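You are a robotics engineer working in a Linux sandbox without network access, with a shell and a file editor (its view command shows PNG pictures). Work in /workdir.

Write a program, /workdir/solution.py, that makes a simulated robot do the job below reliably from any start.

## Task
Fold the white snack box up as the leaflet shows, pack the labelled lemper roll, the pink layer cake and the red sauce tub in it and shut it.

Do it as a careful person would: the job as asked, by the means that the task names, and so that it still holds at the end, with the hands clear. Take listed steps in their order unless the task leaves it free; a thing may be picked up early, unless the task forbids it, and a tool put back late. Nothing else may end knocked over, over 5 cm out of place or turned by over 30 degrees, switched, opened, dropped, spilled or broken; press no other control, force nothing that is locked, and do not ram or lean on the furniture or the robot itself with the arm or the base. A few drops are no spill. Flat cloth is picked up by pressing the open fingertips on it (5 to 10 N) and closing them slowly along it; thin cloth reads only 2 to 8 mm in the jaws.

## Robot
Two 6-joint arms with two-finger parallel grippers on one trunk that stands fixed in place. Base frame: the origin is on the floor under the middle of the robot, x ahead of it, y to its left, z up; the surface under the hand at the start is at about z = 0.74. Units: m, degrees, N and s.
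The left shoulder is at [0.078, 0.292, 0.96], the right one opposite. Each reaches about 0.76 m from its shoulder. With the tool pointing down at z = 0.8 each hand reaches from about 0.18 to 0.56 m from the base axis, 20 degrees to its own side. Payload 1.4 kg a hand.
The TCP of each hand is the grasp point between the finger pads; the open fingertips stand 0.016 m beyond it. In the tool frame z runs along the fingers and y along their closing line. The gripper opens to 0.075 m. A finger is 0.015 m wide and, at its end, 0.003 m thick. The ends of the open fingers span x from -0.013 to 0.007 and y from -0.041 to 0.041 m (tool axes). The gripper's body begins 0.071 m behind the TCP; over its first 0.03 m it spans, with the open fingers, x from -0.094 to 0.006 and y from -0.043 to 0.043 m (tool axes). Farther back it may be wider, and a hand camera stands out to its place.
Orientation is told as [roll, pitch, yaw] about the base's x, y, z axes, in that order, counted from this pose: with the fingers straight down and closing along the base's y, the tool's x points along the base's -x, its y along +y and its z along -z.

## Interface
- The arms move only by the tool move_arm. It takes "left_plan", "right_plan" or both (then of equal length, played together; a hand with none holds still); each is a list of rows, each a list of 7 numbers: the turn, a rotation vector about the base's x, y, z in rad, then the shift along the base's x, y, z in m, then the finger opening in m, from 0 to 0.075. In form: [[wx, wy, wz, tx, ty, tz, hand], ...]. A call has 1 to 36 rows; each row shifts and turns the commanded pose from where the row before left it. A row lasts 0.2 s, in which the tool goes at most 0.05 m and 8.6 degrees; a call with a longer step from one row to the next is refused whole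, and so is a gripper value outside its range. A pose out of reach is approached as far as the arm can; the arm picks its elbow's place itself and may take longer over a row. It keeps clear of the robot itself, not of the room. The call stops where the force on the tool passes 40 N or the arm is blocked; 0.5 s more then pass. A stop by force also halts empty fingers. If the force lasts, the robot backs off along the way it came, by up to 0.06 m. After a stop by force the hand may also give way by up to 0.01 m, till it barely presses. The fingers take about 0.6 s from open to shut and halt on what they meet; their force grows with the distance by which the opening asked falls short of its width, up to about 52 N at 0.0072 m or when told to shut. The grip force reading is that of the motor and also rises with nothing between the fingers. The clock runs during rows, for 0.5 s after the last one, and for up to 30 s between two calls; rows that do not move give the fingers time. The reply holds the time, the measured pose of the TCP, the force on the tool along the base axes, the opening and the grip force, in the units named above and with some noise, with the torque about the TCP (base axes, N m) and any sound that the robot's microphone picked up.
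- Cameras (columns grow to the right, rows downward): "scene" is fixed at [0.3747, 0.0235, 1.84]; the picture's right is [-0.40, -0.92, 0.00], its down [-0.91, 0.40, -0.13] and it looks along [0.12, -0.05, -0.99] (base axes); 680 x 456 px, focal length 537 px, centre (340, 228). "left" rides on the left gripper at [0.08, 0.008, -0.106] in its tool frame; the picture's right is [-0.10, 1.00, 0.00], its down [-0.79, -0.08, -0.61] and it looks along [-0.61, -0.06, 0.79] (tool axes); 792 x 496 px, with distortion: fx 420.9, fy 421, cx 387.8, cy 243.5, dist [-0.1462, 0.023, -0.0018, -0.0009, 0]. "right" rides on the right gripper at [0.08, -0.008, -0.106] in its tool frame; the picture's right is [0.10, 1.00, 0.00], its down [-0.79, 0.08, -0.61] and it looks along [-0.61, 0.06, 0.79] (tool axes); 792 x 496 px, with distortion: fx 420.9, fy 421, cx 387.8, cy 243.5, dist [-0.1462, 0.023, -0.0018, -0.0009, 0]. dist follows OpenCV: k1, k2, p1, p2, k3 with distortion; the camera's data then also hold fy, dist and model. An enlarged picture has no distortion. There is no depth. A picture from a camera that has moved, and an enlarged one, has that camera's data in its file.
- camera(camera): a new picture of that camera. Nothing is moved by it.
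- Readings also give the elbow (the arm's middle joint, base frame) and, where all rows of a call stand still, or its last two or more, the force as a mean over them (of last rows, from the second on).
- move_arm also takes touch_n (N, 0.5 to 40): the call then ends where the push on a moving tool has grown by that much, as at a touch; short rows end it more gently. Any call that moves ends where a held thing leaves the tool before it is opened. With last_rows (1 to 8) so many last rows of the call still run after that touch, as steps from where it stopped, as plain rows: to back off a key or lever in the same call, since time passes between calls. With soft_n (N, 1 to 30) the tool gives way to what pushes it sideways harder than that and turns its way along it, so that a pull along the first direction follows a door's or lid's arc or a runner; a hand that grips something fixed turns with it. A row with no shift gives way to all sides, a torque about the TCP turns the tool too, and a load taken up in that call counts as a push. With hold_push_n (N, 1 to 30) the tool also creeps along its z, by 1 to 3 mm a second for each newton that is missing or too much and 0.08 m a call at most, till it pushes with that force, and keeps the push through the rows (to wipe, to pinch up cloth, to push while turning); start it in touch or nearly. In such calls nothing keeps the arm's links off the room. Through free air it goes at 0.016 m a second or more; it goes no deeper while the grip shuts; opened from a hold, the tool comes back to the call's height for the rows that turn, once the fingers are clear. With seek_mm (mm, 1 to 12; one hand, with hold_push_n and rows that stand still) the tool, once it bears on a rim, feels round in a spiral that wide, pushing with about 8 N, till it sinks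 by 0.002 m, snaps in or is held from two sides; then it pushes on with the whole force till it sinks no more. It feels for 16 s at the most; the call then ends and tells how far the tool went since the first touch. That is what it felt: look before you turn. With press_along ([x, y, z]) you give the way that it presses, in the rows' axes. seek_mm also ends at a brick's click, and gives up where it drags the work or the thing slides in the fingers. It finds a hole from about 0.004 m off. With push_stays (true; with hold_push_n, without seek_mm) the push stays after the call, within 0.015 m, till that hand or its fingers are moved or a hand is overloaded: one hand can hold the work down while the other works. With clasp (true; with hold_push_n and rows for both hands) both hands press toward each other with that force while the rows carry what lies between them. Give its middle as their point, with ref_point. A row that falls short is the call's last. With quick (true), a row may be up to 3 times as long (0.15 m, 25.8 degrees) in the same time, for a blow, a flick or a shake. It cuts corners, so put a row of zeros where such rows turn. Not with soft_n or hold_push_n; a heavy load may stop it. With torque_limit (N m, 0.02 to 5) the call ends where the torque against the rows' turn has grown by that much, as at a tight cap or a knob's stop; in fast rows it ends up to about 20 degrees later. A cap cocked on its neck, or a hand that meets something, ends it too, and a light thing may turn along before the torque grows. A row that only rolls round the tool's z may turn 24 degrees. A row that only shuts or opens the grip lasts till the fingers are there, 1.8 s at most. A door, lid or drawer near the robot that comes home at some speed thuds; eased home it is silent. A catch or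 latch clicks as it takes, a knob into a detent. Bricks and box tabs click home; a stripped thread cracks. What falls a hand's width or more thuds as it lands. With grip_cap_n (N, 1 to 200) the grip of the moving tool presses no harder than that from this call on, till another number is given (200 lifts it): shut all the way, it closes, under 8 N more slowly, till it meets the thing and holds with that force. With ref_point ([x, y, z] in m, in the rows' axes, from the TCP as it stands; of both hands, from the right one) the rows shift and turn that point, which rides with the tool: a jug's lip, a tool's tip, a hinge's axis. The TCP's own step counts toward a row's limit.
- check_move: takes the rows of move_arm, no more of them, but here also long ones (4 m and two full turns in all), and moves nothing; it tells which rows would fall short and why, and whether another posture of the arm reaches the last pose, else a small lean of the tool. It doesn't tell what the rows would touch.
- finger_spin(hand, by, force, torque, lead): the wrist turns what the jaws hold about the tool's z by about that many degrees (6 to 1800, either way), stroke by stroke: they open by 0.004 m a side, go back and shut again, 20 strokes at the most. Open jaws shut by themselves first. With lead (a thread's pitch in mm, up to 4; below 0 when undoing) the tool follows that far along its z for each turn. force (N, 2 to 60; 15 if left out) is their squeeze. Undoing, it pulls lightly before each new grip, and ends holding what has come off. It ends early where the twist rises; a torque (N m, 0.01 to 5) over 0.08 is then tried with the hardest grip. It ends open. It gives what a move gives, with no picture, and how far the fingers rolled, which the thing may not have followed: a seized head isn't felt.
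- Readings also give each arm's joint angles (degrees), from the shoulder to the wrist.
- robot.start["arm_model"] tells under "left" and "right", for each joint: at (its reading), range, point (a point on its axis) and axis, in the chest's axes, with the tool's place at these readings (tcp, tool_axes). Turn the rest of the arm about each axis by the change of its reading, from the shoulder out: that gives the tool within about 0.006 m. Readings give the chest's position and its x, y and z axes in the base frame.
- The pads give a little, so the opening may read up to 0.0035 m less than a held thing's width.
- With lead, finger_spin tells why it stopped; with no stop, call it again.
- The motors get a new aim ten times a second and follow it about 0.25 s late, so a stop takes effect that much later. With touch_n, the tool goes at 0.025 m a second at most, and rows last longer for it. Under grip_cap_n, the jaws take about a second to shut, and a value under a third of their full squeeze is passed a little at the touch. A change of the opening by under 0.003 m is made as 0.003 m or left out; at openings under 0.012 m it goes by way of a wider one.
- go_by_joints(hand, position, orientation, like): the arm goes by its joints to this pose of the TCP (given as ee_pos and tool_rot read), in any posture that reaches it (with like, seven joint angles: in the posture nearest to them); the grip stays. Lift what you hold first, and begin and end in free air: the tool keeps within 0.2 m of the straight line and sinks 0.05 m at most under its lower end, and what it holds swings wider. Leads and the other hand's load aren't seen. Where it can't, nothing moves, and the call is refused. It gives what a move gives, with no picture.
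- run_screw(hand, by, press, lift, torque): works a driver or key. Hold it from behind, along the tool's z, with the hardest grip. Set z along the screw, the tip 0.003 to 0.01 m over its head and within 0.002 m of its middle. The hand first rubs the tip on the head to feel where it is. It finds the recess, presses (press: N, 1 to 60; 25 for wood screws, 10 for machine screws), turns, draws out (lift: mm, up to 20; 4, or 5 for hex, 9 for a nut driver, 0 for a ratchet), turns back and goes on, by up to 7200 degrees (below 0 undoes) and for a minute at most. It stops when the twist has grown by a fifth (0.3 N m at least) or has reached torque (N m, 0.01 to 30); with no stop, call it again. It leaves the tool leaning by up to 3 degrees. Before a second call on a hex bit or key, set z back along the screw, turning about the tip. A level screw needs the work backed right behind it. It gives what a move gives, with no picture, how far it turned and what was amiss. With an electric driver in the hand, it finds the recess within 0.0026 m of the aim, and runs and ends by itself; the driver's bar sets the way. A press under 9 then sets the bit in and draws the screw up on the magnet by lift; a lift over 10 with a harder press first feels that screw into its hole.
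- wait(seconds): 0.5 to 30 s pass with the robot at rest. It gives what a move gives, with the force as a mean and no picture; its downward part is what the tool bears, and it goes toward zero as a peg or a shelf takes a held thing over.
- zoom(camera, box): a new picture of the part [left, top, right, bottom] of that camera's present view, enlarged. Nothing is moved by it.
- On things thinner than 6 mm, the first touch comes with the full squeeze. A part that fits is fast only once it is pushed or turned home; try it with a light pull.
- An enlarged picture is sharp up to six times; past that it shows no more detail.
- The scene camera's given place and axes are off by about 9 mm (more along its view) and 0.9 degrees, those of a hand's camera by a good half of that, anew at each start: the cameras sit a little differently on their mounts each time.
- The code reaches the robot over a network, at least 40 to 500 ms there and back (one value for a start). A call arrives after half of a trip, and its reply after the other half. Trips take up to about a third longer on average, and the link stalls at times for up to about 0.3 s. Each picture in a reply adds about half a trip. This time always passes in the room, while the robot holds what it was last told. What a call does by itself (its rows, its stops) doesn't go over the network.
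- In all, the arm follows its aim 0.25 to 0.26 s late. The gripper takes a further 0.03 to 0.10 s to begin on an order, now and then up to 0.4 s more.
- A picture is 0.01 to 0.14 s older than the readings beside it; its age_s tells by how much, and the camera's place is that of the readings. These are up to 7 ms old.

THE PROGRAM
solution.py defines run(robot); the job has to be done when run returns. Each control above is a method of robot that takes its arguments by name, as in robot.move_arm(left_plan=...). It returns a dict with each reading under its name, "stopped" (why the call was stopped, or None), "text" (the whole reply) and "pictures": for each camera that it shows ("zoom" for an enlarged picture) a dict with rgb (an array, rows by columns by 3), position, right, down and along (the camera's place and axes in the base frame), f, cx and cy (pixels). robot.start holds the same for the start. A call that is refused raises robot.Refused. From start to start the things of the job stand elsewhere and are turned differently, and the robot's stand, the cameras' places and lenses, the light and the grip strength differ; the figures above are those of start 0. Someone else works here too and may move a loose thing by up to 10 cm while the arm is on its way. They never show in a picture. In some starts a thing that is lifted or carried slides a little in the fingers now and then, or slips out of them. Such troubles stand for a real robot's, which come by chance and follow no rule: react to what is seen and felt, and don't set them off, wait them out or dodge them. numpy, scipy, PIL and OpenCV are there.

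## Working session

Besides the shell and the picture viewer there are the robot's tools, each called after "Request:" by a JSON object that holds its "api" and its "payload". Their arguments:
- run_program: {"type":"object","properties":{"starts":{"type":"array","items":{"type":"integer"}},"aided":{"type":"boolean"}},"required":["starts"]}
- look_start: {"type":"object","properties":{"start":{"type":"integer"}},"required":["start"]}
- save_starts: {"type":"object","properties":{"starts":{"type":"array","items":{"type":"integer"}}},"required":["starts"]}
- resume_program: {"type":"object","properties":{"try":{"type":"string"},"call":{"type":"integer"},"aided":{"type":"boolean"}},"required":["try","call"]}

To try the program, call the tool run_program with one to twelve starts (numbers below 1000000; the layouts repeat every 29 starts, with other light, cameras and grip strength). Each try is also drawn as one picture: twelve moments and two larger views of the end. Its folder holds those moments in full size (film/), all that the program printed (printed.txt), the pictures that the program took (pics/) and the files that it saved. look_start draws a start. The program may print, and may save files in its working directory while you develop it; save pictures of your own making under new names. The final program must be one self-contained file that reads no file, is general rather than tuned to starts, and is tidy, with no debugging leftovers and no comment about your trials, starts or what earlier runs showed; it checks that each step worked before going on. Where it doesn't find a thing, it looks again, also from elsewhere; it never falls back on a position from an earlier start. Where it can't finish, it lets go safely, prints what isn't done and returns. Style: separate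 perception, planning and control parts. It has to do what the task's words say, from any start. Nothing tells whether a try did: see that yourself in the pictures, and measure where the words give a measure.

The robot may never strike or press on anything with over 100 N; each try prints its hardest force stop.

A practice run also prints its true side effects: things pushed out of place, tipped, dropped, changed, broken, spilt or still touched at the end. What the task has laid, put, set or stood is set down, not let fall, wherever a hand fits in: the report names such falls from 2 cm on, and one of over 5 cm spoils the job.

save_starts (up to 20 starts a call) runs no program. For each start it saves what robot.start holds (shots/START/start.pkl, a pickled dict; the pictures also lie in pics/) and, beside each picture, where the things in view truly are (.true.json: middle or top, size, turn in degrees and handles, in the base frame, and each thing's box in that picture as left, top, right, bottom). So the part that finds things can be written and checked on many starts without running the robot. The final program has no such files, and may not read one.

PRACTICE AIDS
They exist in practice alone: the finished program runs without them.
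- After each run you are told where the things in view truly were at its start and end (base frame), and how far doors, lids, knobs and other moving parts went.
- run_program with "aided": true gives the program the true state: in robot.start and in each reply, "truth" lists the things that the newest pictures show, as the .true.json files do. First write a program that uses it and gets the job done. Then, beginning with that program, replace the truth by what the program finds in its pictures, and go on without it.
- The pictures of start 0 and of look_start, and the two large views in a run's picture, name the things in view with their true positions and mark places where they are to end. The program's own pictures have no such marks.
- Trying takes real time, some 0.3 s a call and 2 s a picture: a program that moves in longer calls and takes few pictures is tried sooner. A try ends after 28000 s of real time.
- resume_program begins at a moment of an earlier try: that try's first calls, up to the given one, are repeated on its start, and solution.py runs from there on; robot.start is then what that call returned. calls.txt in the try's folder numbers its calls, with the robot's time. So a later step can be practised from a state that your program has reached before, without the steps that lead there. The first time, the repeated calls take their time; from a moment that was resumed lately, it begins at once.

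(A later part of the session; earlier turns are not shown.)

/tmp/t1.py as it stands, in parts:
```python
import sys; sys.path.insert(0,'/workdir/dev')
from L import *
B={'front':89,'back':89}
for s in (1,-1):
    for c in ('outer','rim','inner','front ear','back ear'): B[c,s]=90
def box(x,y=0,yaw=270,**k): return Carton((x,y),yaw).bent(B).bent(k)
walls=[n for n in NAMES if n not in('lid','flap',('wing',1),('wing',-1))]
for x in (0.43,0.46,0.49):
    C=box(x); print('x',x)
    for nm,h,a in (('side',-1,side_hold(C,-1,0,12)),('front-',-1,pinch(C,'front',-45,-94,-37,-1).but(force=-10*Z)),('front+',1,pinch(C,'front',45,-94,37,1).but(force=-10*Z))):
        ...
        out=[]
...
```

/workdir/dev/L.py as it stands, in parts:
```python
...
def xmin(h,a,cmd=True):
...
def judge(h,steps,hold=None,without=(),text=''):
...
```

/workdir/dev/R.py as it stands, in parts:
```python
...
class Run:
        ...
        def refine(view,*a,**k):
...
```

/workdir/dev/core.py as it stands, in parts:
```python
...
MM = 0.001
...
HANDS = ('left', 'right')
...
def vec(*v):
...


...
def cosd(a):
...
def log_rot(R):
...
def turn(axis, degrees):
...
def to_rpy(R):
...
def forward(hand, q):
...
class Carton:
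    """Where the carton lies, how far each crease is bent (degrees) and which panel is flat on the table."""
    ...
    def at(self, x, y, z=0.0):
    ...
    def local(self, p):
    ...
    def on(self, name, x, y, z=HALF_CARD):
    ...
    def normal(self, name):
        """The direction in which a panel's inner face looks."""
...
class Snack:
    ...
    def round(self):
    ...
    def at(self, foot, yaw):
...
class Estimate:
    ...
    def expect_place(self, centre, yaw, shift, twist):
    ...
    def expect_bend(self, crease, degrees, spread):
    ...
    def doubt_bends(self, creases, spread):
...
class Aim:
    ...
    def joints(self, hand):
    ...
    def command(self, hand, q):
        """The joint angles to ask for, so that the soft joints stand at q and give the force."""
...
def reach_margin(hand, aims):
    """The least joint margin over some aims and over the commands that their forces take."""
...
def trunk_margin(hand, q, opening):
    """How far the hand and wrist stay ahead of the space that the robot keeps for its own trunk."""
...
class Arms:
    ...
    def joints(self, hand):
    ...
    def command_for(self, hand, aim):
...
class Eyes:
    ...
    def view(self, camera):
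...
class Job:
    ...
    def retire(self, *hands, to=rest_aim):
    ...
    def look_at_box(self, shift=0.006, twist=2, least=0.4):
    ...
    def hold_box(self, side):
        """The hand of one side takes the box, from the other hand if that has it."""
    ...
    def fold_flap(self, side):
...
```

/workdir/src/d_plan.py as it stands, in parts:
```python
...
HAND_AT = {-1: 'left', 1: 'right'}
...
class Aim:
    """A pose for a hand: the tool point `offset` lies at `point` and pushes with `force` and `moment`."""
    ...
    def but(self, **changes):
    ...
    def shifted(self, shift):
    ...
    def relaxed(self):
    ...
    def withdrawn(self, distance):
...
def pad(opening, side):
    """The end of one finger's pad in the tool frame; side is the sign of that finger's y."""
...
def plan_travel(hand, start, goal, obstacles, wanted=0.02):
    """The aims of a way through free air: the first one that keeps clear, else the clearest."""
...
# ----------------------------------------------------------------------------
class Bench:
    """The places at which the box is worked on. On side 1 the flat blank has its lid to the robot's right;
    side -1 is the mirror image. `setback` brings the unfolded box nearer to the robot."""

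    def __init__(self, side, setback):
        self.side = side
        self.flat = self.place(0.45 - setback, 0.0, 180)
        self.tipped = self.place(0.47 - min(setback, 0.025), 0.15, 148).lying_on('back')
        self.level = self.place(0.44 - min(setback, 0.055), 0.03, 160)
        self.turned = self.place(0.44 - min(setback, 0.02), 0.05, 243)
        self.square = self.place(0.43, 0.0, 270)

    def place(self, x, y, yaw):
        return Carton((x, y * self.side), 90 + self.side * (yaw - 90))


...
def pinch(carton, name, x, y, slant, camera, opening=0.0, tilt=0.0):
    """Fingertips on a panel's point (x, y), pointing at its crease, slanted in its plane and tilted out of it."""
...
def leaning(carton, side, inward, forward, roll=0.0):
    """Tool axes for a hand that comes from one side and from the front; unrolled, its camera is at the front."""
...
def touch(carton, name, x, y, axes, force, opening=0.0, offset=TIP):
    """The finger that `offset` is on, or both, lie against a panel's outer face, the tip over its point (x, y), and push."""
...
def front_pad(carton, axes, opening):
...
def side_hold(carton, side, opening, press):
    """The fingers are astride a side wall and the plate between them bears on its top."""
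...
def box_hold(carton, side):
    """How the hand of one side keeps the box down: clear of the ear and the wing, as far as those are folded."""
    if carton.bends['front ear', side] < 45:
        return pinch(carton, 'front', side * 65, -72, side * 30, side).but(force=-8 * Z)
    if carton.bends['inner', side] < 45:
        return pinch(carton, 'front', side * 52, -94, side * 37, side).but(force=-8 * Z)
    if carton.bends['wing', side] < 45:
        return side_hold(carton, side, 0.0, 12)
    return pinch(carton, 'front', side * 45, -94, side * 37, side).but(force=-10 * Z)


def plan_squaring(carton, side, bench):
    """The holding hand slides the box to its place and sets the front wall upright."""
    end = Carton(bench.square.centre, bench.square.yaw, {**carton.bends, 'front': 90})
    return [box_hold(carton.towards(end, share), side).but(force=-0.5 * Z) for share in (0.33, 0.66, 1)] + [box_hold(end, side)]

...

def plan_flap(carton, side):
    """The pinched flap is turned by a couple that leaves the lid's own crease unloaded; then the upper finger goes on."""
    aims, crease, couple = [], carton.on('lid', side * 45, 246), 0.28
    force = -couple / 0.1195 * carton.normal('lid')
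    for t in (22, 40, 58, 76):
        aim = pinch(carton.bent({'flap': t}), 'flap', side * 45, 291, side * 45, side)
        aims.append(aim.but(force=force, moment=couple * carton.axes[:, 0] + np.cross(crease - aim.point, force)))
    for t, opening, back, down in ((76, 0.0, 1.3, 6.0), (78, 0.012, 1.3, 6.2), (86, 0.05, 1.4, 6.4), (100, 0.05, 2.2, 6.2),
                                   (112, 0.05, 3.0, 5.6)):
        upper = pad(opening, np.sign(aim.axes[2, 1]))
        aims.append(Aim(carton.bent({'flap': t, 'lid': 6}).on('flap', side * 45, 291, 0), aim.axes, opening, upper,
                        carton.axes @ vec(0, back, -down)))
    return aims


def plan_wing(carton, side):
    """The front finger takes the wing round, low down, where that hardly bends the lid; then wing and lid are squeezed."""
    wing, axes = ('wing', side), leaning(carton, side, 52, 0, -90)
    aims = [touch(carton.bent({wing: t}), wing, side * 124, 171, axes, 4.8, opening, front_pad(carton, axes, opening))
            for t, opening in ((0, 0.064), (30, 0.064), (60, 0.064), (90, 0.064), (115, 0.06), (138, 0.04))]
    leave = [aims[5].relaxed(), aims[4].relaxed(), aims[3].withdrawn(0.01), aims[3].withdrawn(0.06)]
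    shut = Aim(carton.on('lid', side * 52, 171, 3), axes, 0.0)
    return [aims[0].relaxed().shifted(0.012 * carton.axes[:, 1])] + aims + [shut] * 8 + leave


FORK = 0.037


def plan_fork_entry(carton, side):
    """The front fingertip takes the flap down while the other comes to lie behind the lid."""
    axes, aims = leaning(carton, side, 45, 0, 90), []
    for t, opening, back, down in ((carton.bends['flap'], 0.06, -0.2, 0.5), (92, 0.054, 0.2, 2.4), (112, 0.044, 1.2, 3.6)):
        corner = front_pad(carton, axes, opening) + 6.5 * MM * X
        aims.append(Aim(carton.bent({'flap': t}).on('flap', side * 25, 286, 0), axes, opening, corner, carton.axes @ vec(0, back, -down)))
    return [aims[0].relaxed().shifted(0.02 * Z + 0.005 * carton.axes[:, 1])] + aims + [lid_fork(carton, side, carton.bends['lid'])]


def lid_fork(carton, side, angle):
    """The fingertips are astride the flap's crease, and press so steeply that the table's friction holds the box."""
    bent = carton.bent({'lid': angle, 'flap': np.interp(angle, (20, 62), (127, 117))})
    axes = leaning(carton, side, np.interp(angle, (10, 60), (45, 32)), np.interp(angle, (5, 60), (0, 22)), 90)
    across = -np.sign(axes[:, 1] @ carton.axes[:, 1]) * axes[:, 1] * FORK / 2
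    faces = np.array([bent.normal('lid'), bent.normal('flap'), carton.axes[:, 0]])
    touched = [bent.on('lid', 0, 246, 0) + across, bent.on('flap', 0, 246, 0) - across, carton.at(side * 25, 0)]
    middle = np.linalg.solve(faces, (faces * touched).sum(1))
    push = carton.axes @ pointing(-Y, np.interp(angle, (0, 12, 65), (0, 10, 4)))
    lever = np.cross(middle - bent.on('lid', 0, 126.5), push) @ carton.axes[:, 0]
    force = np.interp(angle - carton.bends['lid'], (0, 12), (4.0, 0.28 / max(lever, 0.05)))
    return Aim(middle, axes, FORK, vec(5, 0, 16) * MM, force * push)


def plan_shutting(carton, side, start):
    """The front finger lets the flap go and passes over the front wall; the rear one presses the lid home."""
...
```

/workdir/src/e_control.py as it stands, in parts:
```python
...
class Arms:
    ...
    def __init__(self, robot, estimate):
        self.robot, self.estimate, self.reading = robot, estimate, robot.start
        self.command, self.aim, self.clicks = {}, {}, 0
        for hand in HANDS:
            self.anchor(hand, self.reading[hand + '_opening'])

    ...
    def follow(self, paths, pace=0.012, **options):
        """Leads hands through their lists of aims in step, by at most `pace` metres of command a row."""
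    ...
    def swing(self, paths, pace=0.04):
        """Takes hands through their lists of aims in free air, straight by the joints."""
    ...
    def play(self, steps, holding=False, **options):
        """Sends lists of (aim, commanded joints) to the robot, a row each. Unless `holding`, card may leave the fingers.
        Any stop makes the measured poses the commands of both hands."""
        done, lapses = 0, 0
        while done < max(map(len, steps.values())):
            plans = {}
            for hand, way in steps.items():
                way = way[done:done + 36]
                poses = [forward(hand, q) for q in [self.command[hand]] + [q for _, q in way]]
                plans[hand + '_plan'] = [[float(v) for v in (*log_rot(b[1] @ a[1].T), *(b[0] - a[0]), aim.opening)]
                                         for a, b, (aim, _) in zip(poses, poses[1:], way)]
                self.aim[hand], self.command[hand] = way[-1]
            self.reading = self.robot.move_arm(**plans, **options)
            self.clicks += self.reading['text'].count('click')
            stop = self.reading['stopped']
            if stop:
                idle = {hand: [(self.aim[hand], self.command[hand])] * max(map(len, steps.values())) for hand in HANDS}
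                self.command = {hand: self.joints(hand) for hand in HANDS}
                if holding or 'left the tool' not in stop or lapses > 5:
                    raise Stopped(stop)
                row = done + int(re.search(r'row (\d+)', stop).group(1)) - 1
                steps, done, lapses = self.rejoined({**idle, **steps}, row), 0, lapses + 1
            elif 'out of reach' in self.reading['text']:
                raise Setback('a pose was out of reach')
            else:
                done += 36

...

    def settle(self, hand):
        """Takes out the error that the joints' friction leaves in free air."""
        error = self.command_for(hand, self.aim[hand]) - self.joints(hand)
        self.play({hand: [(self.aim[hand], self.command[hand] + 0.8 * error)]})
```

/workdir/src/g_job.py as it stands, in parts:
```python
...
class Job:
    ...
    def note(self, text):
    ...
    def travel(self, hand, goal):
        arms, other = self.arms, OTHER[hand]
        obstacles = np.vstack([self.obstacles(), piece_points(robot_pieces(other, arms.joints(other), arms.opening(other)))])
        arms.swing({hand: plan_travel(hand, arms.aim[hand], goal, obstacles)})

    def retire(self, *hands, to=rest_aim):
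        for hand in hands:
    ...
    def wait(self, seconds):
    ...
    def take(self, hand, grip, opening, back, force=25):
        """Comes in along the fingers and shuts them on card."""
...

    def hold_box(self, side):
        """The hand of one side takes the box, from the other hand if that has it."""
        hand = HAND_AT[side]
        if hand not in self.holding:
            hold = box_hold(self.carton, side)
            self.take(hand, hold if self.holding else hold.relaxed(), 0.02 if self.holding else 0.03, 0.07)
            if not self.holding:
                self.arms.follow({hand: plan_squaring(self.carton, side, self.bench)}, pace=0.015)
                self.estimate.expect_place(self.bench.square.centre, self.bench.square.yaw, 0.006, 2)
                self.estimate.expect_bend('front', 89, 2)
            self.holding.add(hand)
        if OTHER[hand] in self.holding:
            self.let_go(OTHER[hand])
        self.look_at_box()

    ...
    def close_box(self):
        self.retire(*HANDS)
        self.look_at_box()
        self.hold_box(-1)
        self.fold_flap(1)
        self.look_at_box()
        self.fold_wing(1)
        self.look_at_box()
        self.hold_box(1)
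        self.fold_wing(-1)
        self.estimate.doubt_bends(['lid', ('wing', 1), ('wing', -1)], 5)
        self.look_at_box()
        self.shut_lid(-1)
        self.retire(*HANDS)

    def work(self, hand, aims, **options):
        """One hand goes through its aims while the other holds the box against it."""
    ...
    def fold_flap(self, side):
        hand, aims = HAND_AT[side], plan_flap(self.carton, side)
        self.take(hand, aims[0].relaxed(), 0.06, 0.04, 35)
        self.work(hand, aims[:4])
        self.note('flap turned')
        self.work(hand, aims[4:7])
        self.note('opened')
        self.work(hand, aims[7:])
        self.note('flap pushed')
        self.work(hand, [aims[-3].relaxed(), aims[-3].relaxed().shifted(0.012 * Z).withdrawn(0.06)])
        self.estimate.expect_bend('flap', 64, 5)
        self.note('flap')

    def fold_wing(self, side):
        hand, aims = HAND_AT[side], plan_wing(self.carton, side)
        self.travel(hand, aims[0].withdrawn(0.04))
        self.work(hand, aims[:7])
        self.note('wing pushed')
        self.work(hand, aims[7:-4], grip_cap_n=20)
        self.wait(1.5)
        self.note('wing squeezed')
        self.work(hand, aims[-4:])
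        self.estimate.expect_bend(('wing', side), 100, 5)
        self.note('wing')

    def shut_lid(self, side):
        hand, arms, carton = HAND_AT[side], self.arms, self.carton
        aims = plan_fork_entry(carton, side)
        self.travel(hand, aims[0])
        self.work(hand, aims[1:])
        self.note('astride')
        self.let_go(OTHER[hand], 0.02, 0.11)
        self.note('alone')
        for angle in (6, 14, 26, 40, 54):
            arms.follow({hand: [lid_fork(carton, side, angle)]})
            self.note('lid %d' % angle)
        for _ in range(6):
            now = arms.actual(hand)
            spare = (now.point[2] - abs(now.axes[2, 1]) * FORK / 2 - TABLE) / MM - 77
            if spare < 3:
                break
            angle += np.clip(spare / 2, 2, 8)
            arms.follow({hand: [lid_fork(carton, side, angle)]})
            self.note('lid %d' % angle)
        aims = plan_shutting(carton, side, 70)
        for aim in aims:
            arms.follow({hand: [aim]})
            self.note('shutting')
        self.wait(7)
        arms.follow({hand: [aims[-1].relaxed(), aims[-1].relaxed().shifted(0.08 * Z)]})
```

```bash
cd /workdir && cat > solution.py <<'E'
import sys; sys.path.insert(0,'/workdir/dev')
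from R import *
def run(robot):
    R=Run(robot,'069_start8/pack'); J=R.J; A=R.A
    play=A.play
    def p(steps,**k):
        play(steps,**k)
        if 'right' in steps:
            c,m=A.command['right'],A.joints('right')
            print('   call',R.spy.n,'rows',len(steps['right']),'cmd',np.degrees(c),'meas',np.degrees(m),'read',A.reading['right_joint angles'],'d',(forward('right',c)[0]-forward('right',m)[0])*1e3,'F',A.reading['right_contact_force'], 'xmin',round(trunk_margin('right',c,0.0)*1e3))
    A.play=p
    J.retire(*HANDS); J.look_at_box(); J.hold_box(-1); J.fold_flap(1)
E
```

```text
(no output)
```

Request:
{"api": "resume_program", "payload": {"try": "runs/069_start8", "call": 245, "aided": true}}

```text
start 8: the program ran to its end; ended at 538 s after 13 calls; force stops 1, the hardest at 40 N; side effects: sb box left side is still touched; sb box left inner is still touched; sb box flap is still touched; picture: runs/071_start8/film.png
truly, at the start (base frame, m): white snack box middle [0.346, -0.155, 0.741], turned -89.0 degrees; labelled lemper roll middle [0.389, 0.161, 0.757], turned 149.0 degrees; white snack box inside top [0.35, -0.155, 0.743], turned -89.0 degrees; pink layer cake middle [0.448, 0.078, 0.751], turned -124.0 degrees; red sauce tub middle [0.282, -0.449, 0.753], turned -166.0 degrees; white snack box right inner wall middle [0.35, -0.357, 0.741], turned to 0.0 degrees (shut 90.0, open 0.0); white snack box right wall top middle [0.35, -0.322, 0.741], turned to 0.0 degrees (shut 90.0, open 0.0); white snack box right outer wall middle [0.349, -0.286, 0.741], turned to 0.0 degrees (shut 90.0, open 0.0); white snack box right back ear middle [0.441, -0.276, 0.741], turned to 0.0 degrees (shut 90.0, open 0.0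); white snack box right front ear middle [0.256, -0.279, 0.741], turned to -0.0 degrees (shut 90.0, open 0.0); white snack box left front ear middle [0.251, -0.035, 0.741], turned to -0.0 degrees (shut 90.0, open 0.0); white snack box left inner wall middle [0.342, 0.047, 0.741], turned to 0.0 degrees (shut 90.0, open 0.0); white snack box left wall top middle [0.343, 0.012, 0.741], turned to 0.0 degrees (shut 90.0, open 0.0); white snack box left outer wall middle [0.344, -0.024, 0.741], turned to 0.0 degrees (shut 90.0, open 0.0); white snack box right lid wing middle [0.536, -0.263, 0.741], turned to 0.0 degrees (shut 90.0, open 0.0); white snack box back wall middle [0.44, -0.153, 0.741], turned to -0.0 degrees (shut 90.0, open 0.0)
truly, at the end (base frame, m): white snack box middle [0.436, 0.001, 0.741], turned -90.0 degrees; labelled lemper roll middle [0.433, 0.052, 0.76], turned -87.0 degrees; white snack box inside top [0.44, 0.001, 0.743], turned -90.0 degrees; pink layer cake middle [0.439, 0.005, 0.754], turned -84.0 degrees; red sauce tub middle [0.428, -0.048, 0.756], turned -89.0 degrees; white snack box left back ear middle [0.47, 0.097, 0.773], turned to 89.6 degrees (shut 90.0, open 0.0); white snack box left outer wall middle [0.436, 0.1, 0.774], turned to 90.0 degrees (shut 90.0, open 0.0); white snack box left inner wall middle [0.436, 0.093, 0.775], turned to 91.7 degrees (shut 90.0, open 0.0); white snack box left wall top middle [0.436, 0.096, 0.807], turned to 88.8 degrees (shut 90.0, open 0.0); white snack box left front ear middle [0.401, 0.096, 0.773], turned to 89.6 degrees (shut 90.0, open 0.0); white snack box back wall middle [0.498, 0.002, 0.774], turned to 89.8 degrees (shut 90.0, open 0.0); white snack box left lid wing middle [0.494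, 0.113, 0.867], turned to 0.7 degrees (shut 90.0, open 0.0); white snack box right lid wing middle [0.495, -0.11, 0.867], turned to 1.2 degrees (shut 90.0, open 0.0); white snack box right wall top middle [0.437, -0.094, 0.807], turned to 87.9 degrees (shut 90.0, open 0.0); white snack box tuck flap middle [0.462, 0.001, 0.93], turned to 78.1 degrees (shut 90.0, open 0.0); white snack box front wall middle [0.374, 0.001, 0.774], turned to 89.4 degrees (shut 90.0, open 0.0)
truly, parts that move: white snack box right inner wall turns from 90 (shut) to 0 (open) degrees: 0 at the start, 0 to 109.6 on the way, 91.5 at the end; white snack box right wall top turns from 90 (shut) to 0 (open) degrees: 0 at the start, 0 to 90.3 on the way, 87.9 at the end; white snack box right outer wall turns from 90 (shut) to 0 (open) degrees: 0 at the start, -1.9 to 89.9 on the way, 89.6 at the end; white snack box right back ear turns from 90 (shut) to 0 (open) degrees: 0 at the start, -2.4 to 107 on the way, 89.5 at the end; white snack box right front ear turns from 90 (shut) to 0 (open) degrees: -0 at the start, -0 to 91.1 on the way, 89.5 at the end; white snack box left front ear turns from 90 (shut) to 0 (open) degrees: -0 at the start, -0 to 90.9 on the way, 89.6 at the end; white snack box left inner wall turns from 90 (shut) to 0 (open) degrees: 0 at the start, -0.1 to 119 on the way, 91.7 at the end; white snack box left wall top turns from 90 (shut) to 0 (open) degrees: 0 at the start, 0 to 89.9 on the way, 88.8 at the end
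[1s 0.54 w177]#246 looked box d(-2,1,-1) | 
[2s 0.59 w141]#251 looked l(-93,-30,67)F(-1,-3,-9)o9 box d(-2,1,-0) | i-=91.7
   call 252 rows 16 cmd [ 19.5  14.5  91.6  36.5  53.  -66.9] meas [ 19.4  12.7  94.6  34.8  54.7 -66.7] read [19.4, 12.7, 0.0, 94.6, 34.8, 54.7, -66.7] d [3.2 7.1 3.3] F [2.9, 0.6, 1.7] xmin 266
   call 253 rows 3 cmd [ 22.9  19.   92.1  29.7  55.  -63.6] meas [ 23.   17.1  95.1  27.9  56.4 -63.8] read [22.9, 17.0, 0.0, 95.2, 27.9, 56.4, -63.8] d [4.1 4.9 1.1] F [-1.0, -1.1, 0.0] xmin 236
   call 254 rows 2 cmd [ 22.9  19.   92.1  29.7  55.  -63.6] meas [ 23.   17.3  95.2  28.7  56.1 -63.3] read [23.0, 17.3, 0.0, 95.2, 28.8, 56.0, -63.3] d [8.2 4.9 5.1] F [-1.2, -1.0, 0.7] xmin 236
  NOTE 255 the left forearm leant on something, up to 4 N
   call 255 rows 14 cmd [ 32.1  16.6 146.9 -67.2  77.3 -82.8] meas [ 32.4  17.9 148.9 -68.8  77.7 -81.6] read [32.3, 17.9, 0.0, 149.0, -69.0, 77.6, -81.6] d [ 7.7  3.1 17.2] F [0.6, 1.2, -0.5] xmin 43
#255 flap turned l(-91,-31,67)F(-1,-3,-9)o9 r(54,21,195)F(-5,8,-2)o2 box d(-1,0,-0) | lid=-0.8 flap=78.0 w-=0.7
  NOTE 256 the left forearm leant on something, up to 7 N
   call 256 rows 13 cmd [ 34.8  27.4 154.3 -68.4  78.8 -79.1] meas [ 35.3  27.3 154.2 -80.7  80.1 -80.8] read [35.3, 27.4, 0.0, 154.3, -80.8, 80.1, -80.8] d [-14.3 -10.  -51.3] F [0.3, -0.5, 4.5] xmin 8
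#256 opened l(-92,-31,67)F(-1,-3,-9)o9 r(53,2,177)F(-5,7,-8)o50 box d(-1,-1,-0) | lid=7.0 flap=106.1
   call 257 rows 5 cmd [ 33.9  33.7 152.5 -75.4  79.3 -79.4] meas [ 35.1  33.7 153.3 -90.1  81.  -81.2] read [35.1, 33.7, 0.0, 153.3, -90.2, 81.0, -81.2] d [ -8.3 -10.1 -57.9] F [-3.5, -0.8, 7.6] xmin 16
#257 flap pushed l(-92,-31,66)F(-1,-3,-8)o9 r(55,7,177)F(-8,14,-9)o50 box d(-0,0,-0) | lid=5.9
   call 258 rows 14 cmd [ 32.1  10.3 165.8 -76.5  75.2 -81.5] meas [ 33.   13.6 167.3 -82.3  77.5 -81.5] read [32.9, 13.7, 0.0, 167.4, -82.4, 77.4, -81.5] d [3.6 3.4 4.9] F [0.7, 0.5, -1.4] xmin -23
#258 flap l(-92,-31,67)F(-1,-3,-9)o9 r(92,-40,204)F(-6,7,-3)o50 box d(-0,0,-0) | flap=78.1
```

```bash
cd /workdir && python3 - <<'E'
import re
def sub(f,a,b):
    s=open(f).read(); assert s.count(a)==1,(f,a,s.count(a)); open(f,'w').write(s.replace(a,b))
d='src/d_plan.py'; e='src/e_control.py'; g='src/g_job.py'
sub(d,"""        self.square = self.place(0.43, 0.0, 270)
""","""        self.square = self.place(0.43, 0.0, 270)
""")
sub(d,'''    if carton.bends['wing', side] < 45:
        return side_hold(carton, side, 0.0, 12)
    return pinch(carton, 'front', side * 45, -94, side * 37, side).but(force=-10 * Z)


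def plan_squaring(carton, side, bench):
    """The holding hand slides the box to its place and sets the front wall upright."""
    end = Carton(bench.square.centre, bench.square.yaw, {**carton.bends, 'front': 90})
''','''    return Aim(carton.at(side * 95, -28, 40), leaning(carton, side, 0, 52), 0.0, force=-10 * Z)


def plan_squaring(carton, side, place):
    """The holding hand slides the box to a place and sets the front wall upright."""
    end = Carton(place.centre, place.yaw, {**carton.bends, 'front': 90})
''')
sub(d,'''"""How the hand of one side keeps the box down: clear of the ear and the wing, as far as those are folded."""''','''"""How the hand of one side keeps the box down: by the front wall, clear of the ear, or by the finished side wall."""''')
sub(d,"""        self.square = self.place(0.43, 0.0, 270)

""","""

""")
sub(d,"""        self.turned = self.place(0.44 - min(setback, 0.02), 0.05, 243)

""","""        self.turned = self.place(0.44 - min(setback, 0.02), 0.05, 243)
""")
sub(d,'''class Bench:''','''FOLDING_PLACE = Carton((0.43, 0.0), 270)
CLOSING_PLACE = Carton((0.475, 0.0), 270)


class Bench:''')
s=open(d).read().replace('bench.square','FOLDING_PLACE'); open(d,'w').write(s)
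s=open(d).read()
i=s.index('def plan_flap('); j=s.index('def lid_fork(')
s=s[:i]+'''def plan_flap(carton, side):
    """The pinched flap is turned by a couple that leaves the lid's own crease unloaded; then the upper finger goes on."""
    aims, crease, couple = [], carton.on('lid', side * 45, 246), 0.28
    force = -couple / 0.1195 * carton.normal('lid')
    for t in (22, 40, 58, 76):
        aim = pinch(carton.bent({'flap': t}), 'flap', side * 45, 288, side * 48, side)
        aims.append(aim.but(force=force, moment=couple * carton.axes[:, 0] + np.cross(crease - aim.point, force)))
    for t, opening, back, down in ((76, 0.0, 1.3, 6.0), (78, 0.012, 1.3, 6.4), (86, 0.05, 1.4, 6.8), (100, 0.05, 1.8, 6.8)):
        upper = pad(opening, np.sign(aim.axes[2, 1]))
        aims.append(Aim(carton.bent({'flap': t, 'lid': 6}).on('flap', side * 45, 288, 0), aim.axes, opening, upper,
                        carton.axes @ vec(0, back, -down)))
    return aims


def plan_wing(carton, side):
    """The front finger takes the wing round, low down, where that hardly bends the lid; then wing and lid are squeezed."""
    wing, axes = ('wing', side), leaning(carton, side, 52, 0, -90)
    aims = [touch(carton.bent({wing: t}), wing, side * 124, 171, axes, 4.8, opening, front_pad(carton, axes, opening))
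            for t, opening in ((0, 0.064), (30, 0.064), (60, 0.064), (90, 0.064), (115, 0.06), (138, 0.04))]
    leave = [aims[5].relaxed(), aims[4].relaxed(), aims[3].withdrawn(0.01), aims[3].withdrawn(0.06)]
    shut = Aim(carton.on('lid', side * 52, 171, 3), axes, 0.0)
    return [aims[0].relaxed().shifted(0.012 * carton.axes[:, 1])] + aims + [shut] * 10 + leave


FORK = 0.037


def plan_fork_entry(carton, side, lead):
    """The front fingertip takes the flap down, square to it, and follows the lid as that gives and comes back;
    the other comes to lie behind the lid. A forward force of `lead` makes up for the joints' friction."""
    axes, aims, rest = leaning(carton, side, 45, 0, 90), [], carton.bends['flap']
    for share, opening, ahead in ((0, 0.068, 0.5), (0.25, 0.068, 1), (0.5, 0.066, 1), (0.75, 0.06, 0.5), (1, 0.052, 0)):
        angle, push = rest + share * (114 - rest), 0.3 + 5.5 * share
        bent = carton.bent({'flap': angle, 'lid': carton.bends['lid'] + push * (46 + 119.5 * cosd(angle)) / 22 + 3 * share})
        corner = front_pad(carton, axes, opening) + 6.5 * MM * X
        aims.append(Aim(bent.on('flap', side * 25, 291, 0), axes, opening, corner,
                        push * bent.normal('flap') - ahead * lead * carton.axes[:, 1]))
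    return [aims[0].relaxed().shifted(-0.02 * carton.normal('flap'))] + aims + [lid_fork(carton, side, carton.bends['lid'] + 4)]


'''+s[j:]
open(d,'w').write(s)

sub(e,"""        self.command, self.aim, self.clicks = {}, {}, 0
""","""        self.command, self.aim, self.clicks = {}, {}, 0
        self.adrift = set(HANDS)
""")
sub(e,"""                self.command = {hand: self.joints(hand) for hand in HANDS}
""","""                self.command, self.adrift = {hand: self.joints(hand) for hand in HANDS}, set(HANDS)
""")
s=open(e).read(); i=s.index('    def settle(')
s=s[:i]+'''    def realign(self, hand):
        """A stop leaves the robot's command known only roughly; a move to an absolute pose in free air mends that."""
        if hand in self.adrift:
            position, axes = forward(hand, self.command[hand])
            self.reading = self.robot.go_by_joints(hand=hand, position=position.tolist(), orientation=to_rpy(axes).tolist(),
                                                   like=self.reading[hand + '_joint angles'])
            self.adrift.discard(hand)
'''
open(e,'w').write(s)

sub(g,"""        arms.swing({hand: plan_travel(hand, arms.aim[hand], goal, obstacles)})
""","""        arms.swing({hand: plan_travel(hand, arms.aim[hand], goal, obstacles)})
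        arms.realign(hand)
""")
sub(g,'''    def hold_box(self, side):
        """The hand of one side takes the box, from the other hand if that has it."""
        hand = HAND_AT[side]
        if hand not in self.holding:
            hold = box_hold(self.carton, side)
            self.take(hand, hold if self.holding else hold.relaxed(), 0.02 if self.holding else 0.03, 0.07)
            if not self.holding:
                self.arms.follow({hand: plan_squaring(self.carton, side, self.bench)}, pace=0.015)
                self.estimate.expect_place(self.bench.square.centre, self.bench.square.yaw, 0.006, 2)
''','''    def hold_box(self, side, place=FOLDING_PLACE):
        """The hand of one side takes the box from the other hand, or from the table and brings it to a place."""
        hand = HAND_AT[side]
        if hand not in self.holding:
            hold = box_hold(self.carton, side)
            self.take(hand, hold if self.holding else hold.relaxed(), 0.026 if self.holding else 0.03, 0.07)
            if not self.holding:
                self.arms.follow({hand: plan_squaring(self.carton, side, place)}, pace=0.015)
                self.estimate.expect_place(place.centre, place.yaw, 0.006, 2)
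''')
sub(g,"""        self.hold_box(-1)
        self.fold_flap(1)""","""        self.hold_box(-1, CLOSING_PLACE)
        self.fold_flap(1)""")
sub(g,"""        self.hold_box(1)
        self.fold_wing(-1)
        self.estimate.doubt_bends(['lid', ('wing', 1), ('wing', -1)], 5)
""","""        self.hold_box(1, CLOSING_PLACE)
        self.fold_wing(-1)
""")
sub(g,"""        self.work(hand, aims[7:])
        self.note('flap pushed')
        self.work(hand, [aims[-3].relaxed(), aims[-3].relaxed().shifted(0.012 * Z).withdrawn(0.06)])
""","""        self.work(hand, aims[7:] * 6)
        self.note('flap pushed')
        self.work(hand, [aims[-2].relaxed(), aims[-2].relaxed().shifted(0.012 * Z).withdrawn(0.06)])
""")
sub(g,"""        self.wait(1.5)
        self.note('wing squeezed')""","""        self.note('wing squeezed')""")
sub(g,"self.estimate.expect_bend(('wing', side), 100, 5)","self.estimate.expect_bend(('wing', side), 92, 4)")
sub(g,"""        hand, arms, carton = HAND_AT[side], self.arms, self.carton
        aims = plan_fork_entry(carton, side)
        self.travel(hand, aims[0])
        self.work(hand, aims[1:])
        self.note('astride')
""","""        hand, arms = HAND_AT[side], self.arms
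        self.travel(hand, plan_fork_entry(self.carton, side, 0)[0].withdrawn(0.02))
        self.estimate.doubt_bends(['lid', 'flap'], 3)
        self.eyes.refine(self.eyes.view(hand), least=0.4)
        self.note('looked')
        carton = self.carton
        aims = plan_fork_entry(carton, side, 0.7)
        for aim in aims:
            self.work(hand, [aim])
            self.note('entry')
        self.note('astride')
""")
E
grep -n "settle\|bench.square\|\.square" src/*.py dev/R.py tools/*.py; sed -n '/^class Bench/,/def place/p' src/d_plan.py; python3 tools/build.py
cat > /tmp/t3.py <<'E'
exec(open('/tmp/t1.py').read().split('for x in')[0])
for dx,dy,dyaw in ((0,0,0),(-0.012,0.01,3),(0.012,-0.01,-3)):
    C=box(0.475+dx,dy,270+dyaw); print('--')
    hl=box_hold(C,-1); hr=box_hold(C,1)
    judge('left',[(C,hl),(C,hl.withdrawn(0.07))],None,[('outer',-1),('rim',-1),('inner',-1),('front ear',-1),('back ear',-1),'base'],'hold')
    judge('right',[(C,a) for a in plan_flap(C,1)],hl,['flap'],'flap')
    D=C.bent({'flap':62})
    judge('right',[(D,a) for a in plan_wing(D,1)],hl,[('wing',1),'lid'],'wing+')
    D=D.bent({('wing',1):92}); judge('left',[(D,a) for a in plan_wing(D,-1)],hr,[('wing',-1),'lid'],'wing-')
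    D=D.bent({('wing',-1):92}); E=plan_fork_entry(D,-1,0.7); judge('left',[(D,a) for a in E],hr,['flap','lid'],'fork')
    judge('left',[(D.bent({'lid':t}),lid_fork(D,-1,t)) for t in (6,14,26,40,54,66,76)]+[(D.bent({'lid':80}),a) for a in plan_shutting(D,-1,70)],None,['flap','lid'],'lid')
for a in E: print(C.local(a.point).round(),(a.force@C.axes).round(1),a.opening)
E
python3 /tmp/t3.py
```

```text
src/c_vision.py:163:def settle_on_edges(J, offset, strength, weight, sigmas, information, deviation):
src/c_vision.py:190:        self.cov = np.diag(np.square(2 * hand + [0.007, 0.007, 0.012] + [0.012] * 3 + 2 * offsets + [1e-4] * (self.SIZE - 30)))
src/c_vision.py:207:        self.cov[self.PLACE, self.PLACE] += np.diag(np.square([shift, shift, np.radians(twist)]))
src/c_vision.py:276:            step, H, found = settle_on_edges(J, offset, np.clip((-height - 0.08) / 0.2, 0, 1), 2.0, sigmas,
src/c_vision.py:305:            step, H, found = settle_on_edges(J, offset, edge_strength(height, dark), weight, sigmas, information, x - mean)
tools/plans.py:29:    t2=time.time(); F=formed(B.square); out+=' | pack'
class Bench:
    """The places at which the box is worked on. On side 1 the flat blank has its lid to the robot's right;
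    side -1 is the mirror image. `setback` brings the unfolded box nearer to the robot."""

    def __init__(self, side, setback):
        self.side = side
        self.flat = self.place(0.45 - setback, 0.0, 180)
        self.tipped = self.place(0.47 - min(setback, 0.025), 0.15, 148).lying_on('back')
        self.level = self.place(0.44 - min(setback, 0.055), 0.03, 160)
        self.turned = self.place(0.44 - min(setback, 0.02), 0.05, 243)

    def place(self, x, y, yaw):
--
hold xmin [212,197] card [-5,27]
flap reach [50,46,41,25,25,23,15,13]
wing+ reach [-4,16,26,24,20,16,14,13,13,13,13,13,13,13,13,13,13,15,17,22,27]
wing- reach [-4,16,26,24,20,16,14,13,13,13,13,13,13,13,13,13,13,15,17,22,27]
fork reach [-99,9,24,29,32,31,32] xmin [-99,472,453,450,461,479,457] table [-99,181,186,187,186,180,171] card [-99,60,52,42,36,32,25] arm [-99,91,76,68,66,68,71]
lid card [24,24,28,31,36,22,12,17,20,22]
--
hold xmin [199,182] card [-5,27]
flap reach [48,45,40,25,25,23,15,13]
wing+ reach [-99,10,23,27,22,19,16,15,15,15,15,15,15,15,15,15,15,17,20,24,24] xmin [-99,514,487,474,471,477,474,477,477,477,477,477,477,477,477,477,477,472,475,475,477] table [-99,91,92,92,92,92,92,92,92,92,92,92,92,92,92,92,92,92,92,98,129] card [-99,49,48,40,40,40,35,28,28,28,28,28,28,28,28,28,28,35,40,46,60] arm [-99,120,120,120,120,113,103,104,104,104,104,104,104,104,104,104,104,103,117,120,120]
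wing- reach [25,25,24,22,17,14,11,10,10,10,10,10,10,10,10,10,10,12,15,20,28]
fork reach [15,25,32,36,39,38,39]
lid card [24,24,28,31,36,22,12,17,20,22]
--
hold card [-5,27]
flap reach [51,48,42,25,25,23,16,13]
wing+ reach [9,20,24,22,18,14,11,11,11,11,11,11,11,11,11,11,11,12,15,20,28]
wing- reach [-99,-99,13,24,23,19,17,16,16,16,16,16,16,16,16,16,16,18,20,25,17] xmin [-99,-99,512,498,494,500,498,501,501,501,501,501,501,501,501,501,501,497,499,499,501] table [-99,-99,92,92,92,92,92,92,92,92,92,92,92,92,92,92,92,92,92,98,129] card [-99,-99,48,40,40,40,35,28,28,28,28,28,28,28,28,28,28,35,40,46,60] arm [-99,-99,120,120,114,102,97,106,106,106,106,106,106,106,106,106,106,97,102,120,120]
fork reach [-99,-99,5,18,19,14,21] xmin [-99,-99,470,468,479,492,475] table [-99,-99,179,182,182,180,171] card [-99,-99,52,42,36,32,25] arm [-99,-99,76,68,66,68,71]
lid card [24,24,28,31,36,22,12,17,20,22]
[-25.  32. 226.] [0. 0. 0.] 0.068
[-25.  23. 208.] [ 0.  -0.5 -0.3] 0.068
[-25.   7. 194.] [ 0.  -1.  -1.7] 0.068
[-25.   2. 182.] [ 0.  -0.4 -3. ] 0.066
[-25.   7. 174.] [-0.   0.9 -4.2] 0.06
[-25.  19. 168.] [-0.   2.5 -5.2] 0.052
[-25.  41. 159.] [ 0.  -0.3 -4.5] 0.037
```

```bash
cd /workdir && cat > /tmp/t4.py <<'E'
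exec(open('/tmp/t1.py').read().split('for x in')[0])
def flap(carton, side, slant):
    aims, crease, couple = [], carton.on('lid', side * 45, 246), 0.28
    force = -couple / 0.1195 * carton.normal('lid')
    P=lambda t:pinch(carton.bent({'flap': t}), 'flap', side * 45, 288, side * slant, side)
    for t in (22, 40, 58, 76):
        aim = P(t)
        aims.append(aim.but(force=force, moment=couple * carton.axes[:, 0] + np.cross(crease - aim.point, force)))
    for t, h, opening, back, down in ((76, 76, 0.0, 1.3, 6.0), (78, 74, 0.012, 1.3, 6.4), (86, 62, 0.05, 1.4, 6.8), (100, 58, 0.05, 1.8, 6.8)):
        axes=P(h).axes
        aims.append(Aim(carton.bent({'flap': t, 'lid': 6}).on('flap', side * 45, 288, 0), axes, opening, pad(opening, np.sign(axes[2, 1])), carton.axes @ vec(0, back, -down)))
    return aims
def wing(carton, side, fw):
    wing, axes = ('wing', side), turn(Z,-side*fw)@leaning(carton, side, 52, 0, -90)
    aims = [touch(carton.bent({wing: t}), wing, side * 124, 171, axes, 4.8, opening, front_pad(carton, axes, opening))
            for t, opening in ((0, 0.064), (30, 0.064), (60, 0.064), (90, 0.064), (115, 0.06), (138, 0.04))]
    shut = Aim(carton.on('lid', side * 52, 171, 3), axes, 0.0)
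    return [aims[0].relaxed().shifted(0.012 * carton.axes[:, 1])] + aims + [shut]
V=((0,0,0),(-0.012,0.01,3),(0.012,-0.01,-3),(0.012,0.01,3))
for x in (0.44,0.45,0.46):
    Cs=[box(x+dx,dy,270+dyaw) for dx,dy,dyaw in V]
    def show(nm,h,f):
        print(x,nm,'reach',np.min([[reach_margin(h,[a]) for a in f(C)] for C in Cs],0).round().astype(int),'xmin',np.min([[min(xmin(h,a),xmin(h,a,False)) for a in f(C)] for C in Cs]).round())
    for sl in (48,56): show('flap%d'%sl,'right',lambda C:flap(C,1,sl))
    for fw in (0,10): show('wing%d'%fw,'right',lambda C:wing(C,1,fw))
    show('fork','left',lambda C:plan_fork_entry(C.bent({'flap':62}),-1,0.7))
    for y,z,lean in ((-28,40,52),(-20,42,56),(-15,44,58)): show('hold%d,%d,%d'%(y,z,lean),'left',lambda C:[Aim(C.at(-95,y,z),leaning(C,-1,0,lean),0,force=-10*Z)])
E
python3 /tmp/t4.py
```

```text
0.44 flap48 reach [49 46 39 21 21 23 25 26] xmin 202.0
0.44 flap56 reach [40 45 39 19 19 20 25 27] xmin 217.0
0.44 wing0 reach [ 9 17 24 22 17 13 10 10] xmin 432.0
0.44 wing10 reach [10  9  9  6  2 -2 -5 -6] xmin 391.0
0.44 fork reach [-99  18  26  30  33  32  33] xmin -99.0
0.44 hold-28,40,52 reach [32] xmin 167.0
0.44 hold-20,42,56 reach [30] xmin 173.0
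0.44 hold-15,44,58 reach [30] xmin 177.0
0.45 flap48 reach [48 45 40 22 22 24 27 28] xmin 211.0
0.45 flap56 reach [40 44 39 20 20 21 27 29] xmin 227.0
0.45 wing0 reach [-99  12  23  22  17  14  11  10] xmin -99.0
0.45 wing10 reach [ 9  9  9  7  2 -1 -5 -6] xmin 401.0
0.45 fork reach [-99   8  23  28  31  30  31] xmin -99.0
0.45 hold-28,40,52 reach [33] xmin 176.0
0.45 hold-20,42,56 reach [32] xmin 182.0
0.45 hold-15,44,58 reach [32] xmin 186.0
0.46 flap48 reach [48 45 40 23 23 25 29 30] xmin 221.0
0.46 flap56 reach [40 44 39 21 21 22 29 31] xmin 237.0
0.46 wing0 reach [-99 -99  20  22  18  14  11  10] xmin -99.0
0.46 wing10 reach [ 9  9  9  7  2 -1 -4 -5] xmin 411.0
0.46 fork reach [-99 -99  19  25  28  26  28] xmin -99.0
0.46 hold-28,40,52 reach [35] xmin 185.0
0.46 hold-20,42,56 reach [34] xmin 191.0
0.46 hold-15,44,58 reach [33] xmin 195.0
```

```bash
cd /workdir && cat > solution.py <<'E'
import sys; sys.path.insert(0,'/workdir/dev')
from R import *
def run(robot):
    R=Run(robot,'069_start8/pack'); J=R.J; A=R.A
    A.adrift=set()
    def d(h): 
        c,m=forward(h,A.command[h]),forward(h,A.joints(h)); return (c[0]-m[0])*1e3,np.degrees(log_rot(c[1]@m[1].T))
    print(d('left'),d('right'))
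    for hand,s in (('left',-1),('right',1)):
      for x in (0.44,0.42,0.40,0.38):
        C=Carton((x,0),270); a=Aim(C.at(s*95,-28,40),leaning(C,s,0,52),0,force=-10*Z)
        q=A.command_for(hand,a); c=A.command[hand]
        poses=[forward(hand,c+(q-c)*t) for t in np.linspace(0,1,12)]
        r=robot.check_move(**{hand+'_plan':[[float(v) for v in (*log_rot(b[1]@a[1].T),*(b[0]-a[0]),0.0)] for a,b in zip(poses,poses[1:])]})
        print(hand,x,round(trunk_margin(hand,q,0)*1e3+180),r['text'][:230].replace('\n',' '))
    for k in range(2):
        for h in HANDS:
            A.adrift=set(HANDS); t=A.reading['time_s']; A.realign(h); print(h,A.reading['time_s']-t,d('left'),d('right'))
        for h in HANDS:
            J.retire(h,to=lookout_aim); print(d(h)); J.retire(h); print(d(h))
E
```

```text
(no output)
```

Request:
{"api": "resume_program", "payload": {"try": "runs/069_start8", "call": 245, "aided": true}}

```text
start 8: the program ran to its end; ended at 532 s after 22 calls; force stops 0; side effects: none; picture: runs/072_start8/film.png
truly, at the start (base frame, m): white snack box middle [0.346, -0.155, 0.741], turned -89.0 degrees; labelled lemper roll middle [0.389, 0.161, 0.757], turned 149.0 degrees; white snack box inside top [0.35, -0.155, 0.743], turned -89.0 degrees; pink layer cake middle [0.448, 0.078, 0.751], turned -124.0 degrees; red sauce tub middle [0.282, -0.449, 0.753], turned -166.0 degrees; white snack box right inner wall middle [0.35, -0.357, 0.741], turned to 0.0 degrees (shut 90.0, open 0.0); white snack box right wall top middle [0.35, -0.322, 0.741], turned to 0.0 degrees (shut 90.0, open 0.0); white snack box right outer wall middle [0.349, -0.286, 0.741], turned to 0.0 degrees (shut 90.0, open 0.0); white snack box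 right back ear middle [0.441, -0.276, 0.741], turned to 0.0 degrees (shut 90.0, open 0.0); white snack box right front ear middle [0.256, -0.279, 0.741], turned to -0.0 degrees (shut 90.0, open 0.0); white snack box left front ear middle [0.251, -0.035, 0.741], turned to -0.0 degrees (shut 90.0, open 0.0); white snack box left inner wall middle [0.342, 0.047, 0.741], turned to 0.0 degrees (shut 90.0, open 0.0); white snack box left wall top middle [0.343, 0.012, 0.741], turned to 0.0 degrees (shut 90.0, open 0.0); white snack box left outer wall middle [0.344, -0.024, 0.741], turned to 0.0 degrees (shut 90.0, open 0.0); white snack box right lid wing middle [0.536, -0.263, 0.741], turned to 0.0 degrees (shut 90.0, open 0.0); white snack box back wall middle [0.44, -0.153, 0.741], turned to -0.0 degrees (shut 90.0, open 0.0)
truly, at the end (base frame, m): white snack box middle [0.45, -0.006, 0.741], turned -93.0 degrees; labelled lemper roll middle [0.449, 0.044, 0.76], turned -90.0 degrees; white snack box inside top [0.454, -0.006, 0.743], turned -93.0 degrees; pink layer cake middle [0.452, -0.002, 0.754], turned -87.0 degrees; red sauce tub middle [0.438, -0.055, 0.756], turned -92.0 degrees; white snack box right wall top middle [0.445, -0.101, 0.807], turned to 87.9 degrees (shut 90.0, open 0.0); white snack box right lid wing middle [0.509, -0.12, 0.867], turned to 1.2 degrees (shut 90.0, open 0.0); white snack box right outer wall middle [0.445, -0.104, 0.774], turned to 89.6 degrees (shut 90.0, open 0.0); white snack box right inner wall middle [0.445, -0.097, 0.775], turned to 91.5 degrees (shut 90.0, open 0.0); white snack box left wall top middle [0.454, 0.089, 0.807], turned to 88.8 degrees (shut 90.0, open 0.0); white snack box right back ear middle [0.479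, -0.103, 0.773], turned to 89.5 degrees (shut 90.0, open 0.0); white snack box left lid wing middle [0.519, 0.102, 0.867], turned to 1.4 degrees (shut 90.0, open 0.0); white snack box left outer wall middle [0.455, 0.093, 0.774], turned to 89.6 degrees (shut 90.0, open 0.0); white snack box left inner wall middle [0.454, 0.085, 0.775], turned to 90.6 degrees (shut 90.0, open 0.0); white snack box left back ear middle [0.489, 0.088, 0.773], turned to 89.5 degrees (shut 90.0, open 0.0); white snack box front wall middle [0.388, -0.003, 0.774], turned to 89.3 degrees (shut 90.0, open 0.0)
truly, parts that move: white snack box right inner wall turns from 90 (shut) to 0 (open) degrees: 0 at the start, 0 to 91.5 on the way, 91.5 at the end; white snack box right wall top turns from 90 (shut) to 0 (open) degrees: 0 at the start, 0 to 87.9 on the way, 87.9 at the end; white snack box right outer wall turns from 90 (shut) to 0 (open) degrees: 0 at the start, 0 to 89.6 on the way, 89.6 at the end; white snack box right back ear turns from 90 (shut) to 0 (open) degrees: 0 at the start, 0 to 89.5 on the way, 89.5 at the end; white snack box right front ear turns from 90 (shut) to 0 (open) degrees: -0 at the start, -0 to -0 on the way, -0 at the end; white snack box left front ear turns from 90 (shut) to 0 (open) degrees: -0 at the start, -0 to -0 on the way, -0 at the end; white snack box left inner wall turns from 90 (shut) to 0 (open) degrees: 0 at the start, 0 to 90.6 on the way, 90.6 at the end; white snack box left wall top turns from 90 (shut) to 0 (open) degrees: 0 at the start, 0 to 88.8 on the way, 88.8 at the end
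(array([3.5, 0.1, 2.5]), array([-0.2, -0.5, -0. ])) (array([3.9, 4.1, 4.5]), array([ 1. , -1.5, -0.5]))
left 0.44 184 every row is in reach
left 0.42 166 every row is in reach
left 0.4 148 left hand would fall short: row 11 (row 11: the arm would meet the robot's body; short by 0.004 m and 1.0 degrees; no clear posture reaches the last pose from here; it does with the tool turned by [-12.0, 2.0, -9.0] degrees about 
left 0.38 130 left hand would fall short: row 10, 11 (row 10: the arm would meet the robot's body; short by 0.01 m and 2.0 degrees; no clear posture reaches the last pose from here; it does with the tool turned by [8.0, -12.0, 6.0] degrees abou
right 0.44 185 every row is in reach
right 0.42 167 every row is in reach
right 0.4 149 every row is in reach
right 0.38 131 right hand would fall short: row 10, 11 (row 10: the arm would meet the robot's body; short by 0.008 m and 1.0 degrees; no clear posture reaches the last pose from here; it does with the tool turned by [9.0, -9.0, 8.0] degrees abo
left 1.1999999999999886 (array([ 1.8, -0.1,  1.2]), array([-0.3, -0.4, -0. ])) (array([3.9, 4.3, 4.5]), array([ 1.1, -1.5, -0.4]))
right 0.8000000000000114 (array([ 1.6, -0. ,  1.2]), array([-0.3, -0.4,  0.1])) (array([ 1.8, -0. ,  1.8]), array([-0.1, -0.6, -0.2]))
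(array([ 1.4, -0.2, -0.3]), array([ 0.3, -0.2,  0.3]))
(array([-2. , -1.2, -0.6]), array([-0.2,  0.3, -0. ]))
(array([ 2.1,  1.5, -0.9]), array([-0.1, -0.2, -0.3]))
(array([-2. ,  0.8, -0.2]), array([ 0.6, -0.2,  0.2]))
left 0.7999999999999545 (array([-1.6, -1.3, -0.1]), array([-0.2,  0.2, -0. ])) (array([-1.5,  0.4, -0.1]), array([ 0.3, -0.2,  0.1]))
right 0.7000000000000455 (array([-1.5, -1.3, -0.1]), array([-0.2,  0.2, -0. ])) (array([-1.4,  0.4, -0.1]), array([ 0.3, -0.2,  0.1]))
(array([ 0.7,  0.1, -0.4]), array([ 0.3, -0.2,  0.1]))
(array([-2.1, -1.3, -0. ]), array([-0.4,  0.1, -0.3]))
(array([1.7, 1.1, 0. ]), array([ 0.1, -0.4,  0. ]))
(array([-3.6, -0.3,  0.5]), array([ 0.2,  0.1, -0.1]))
```

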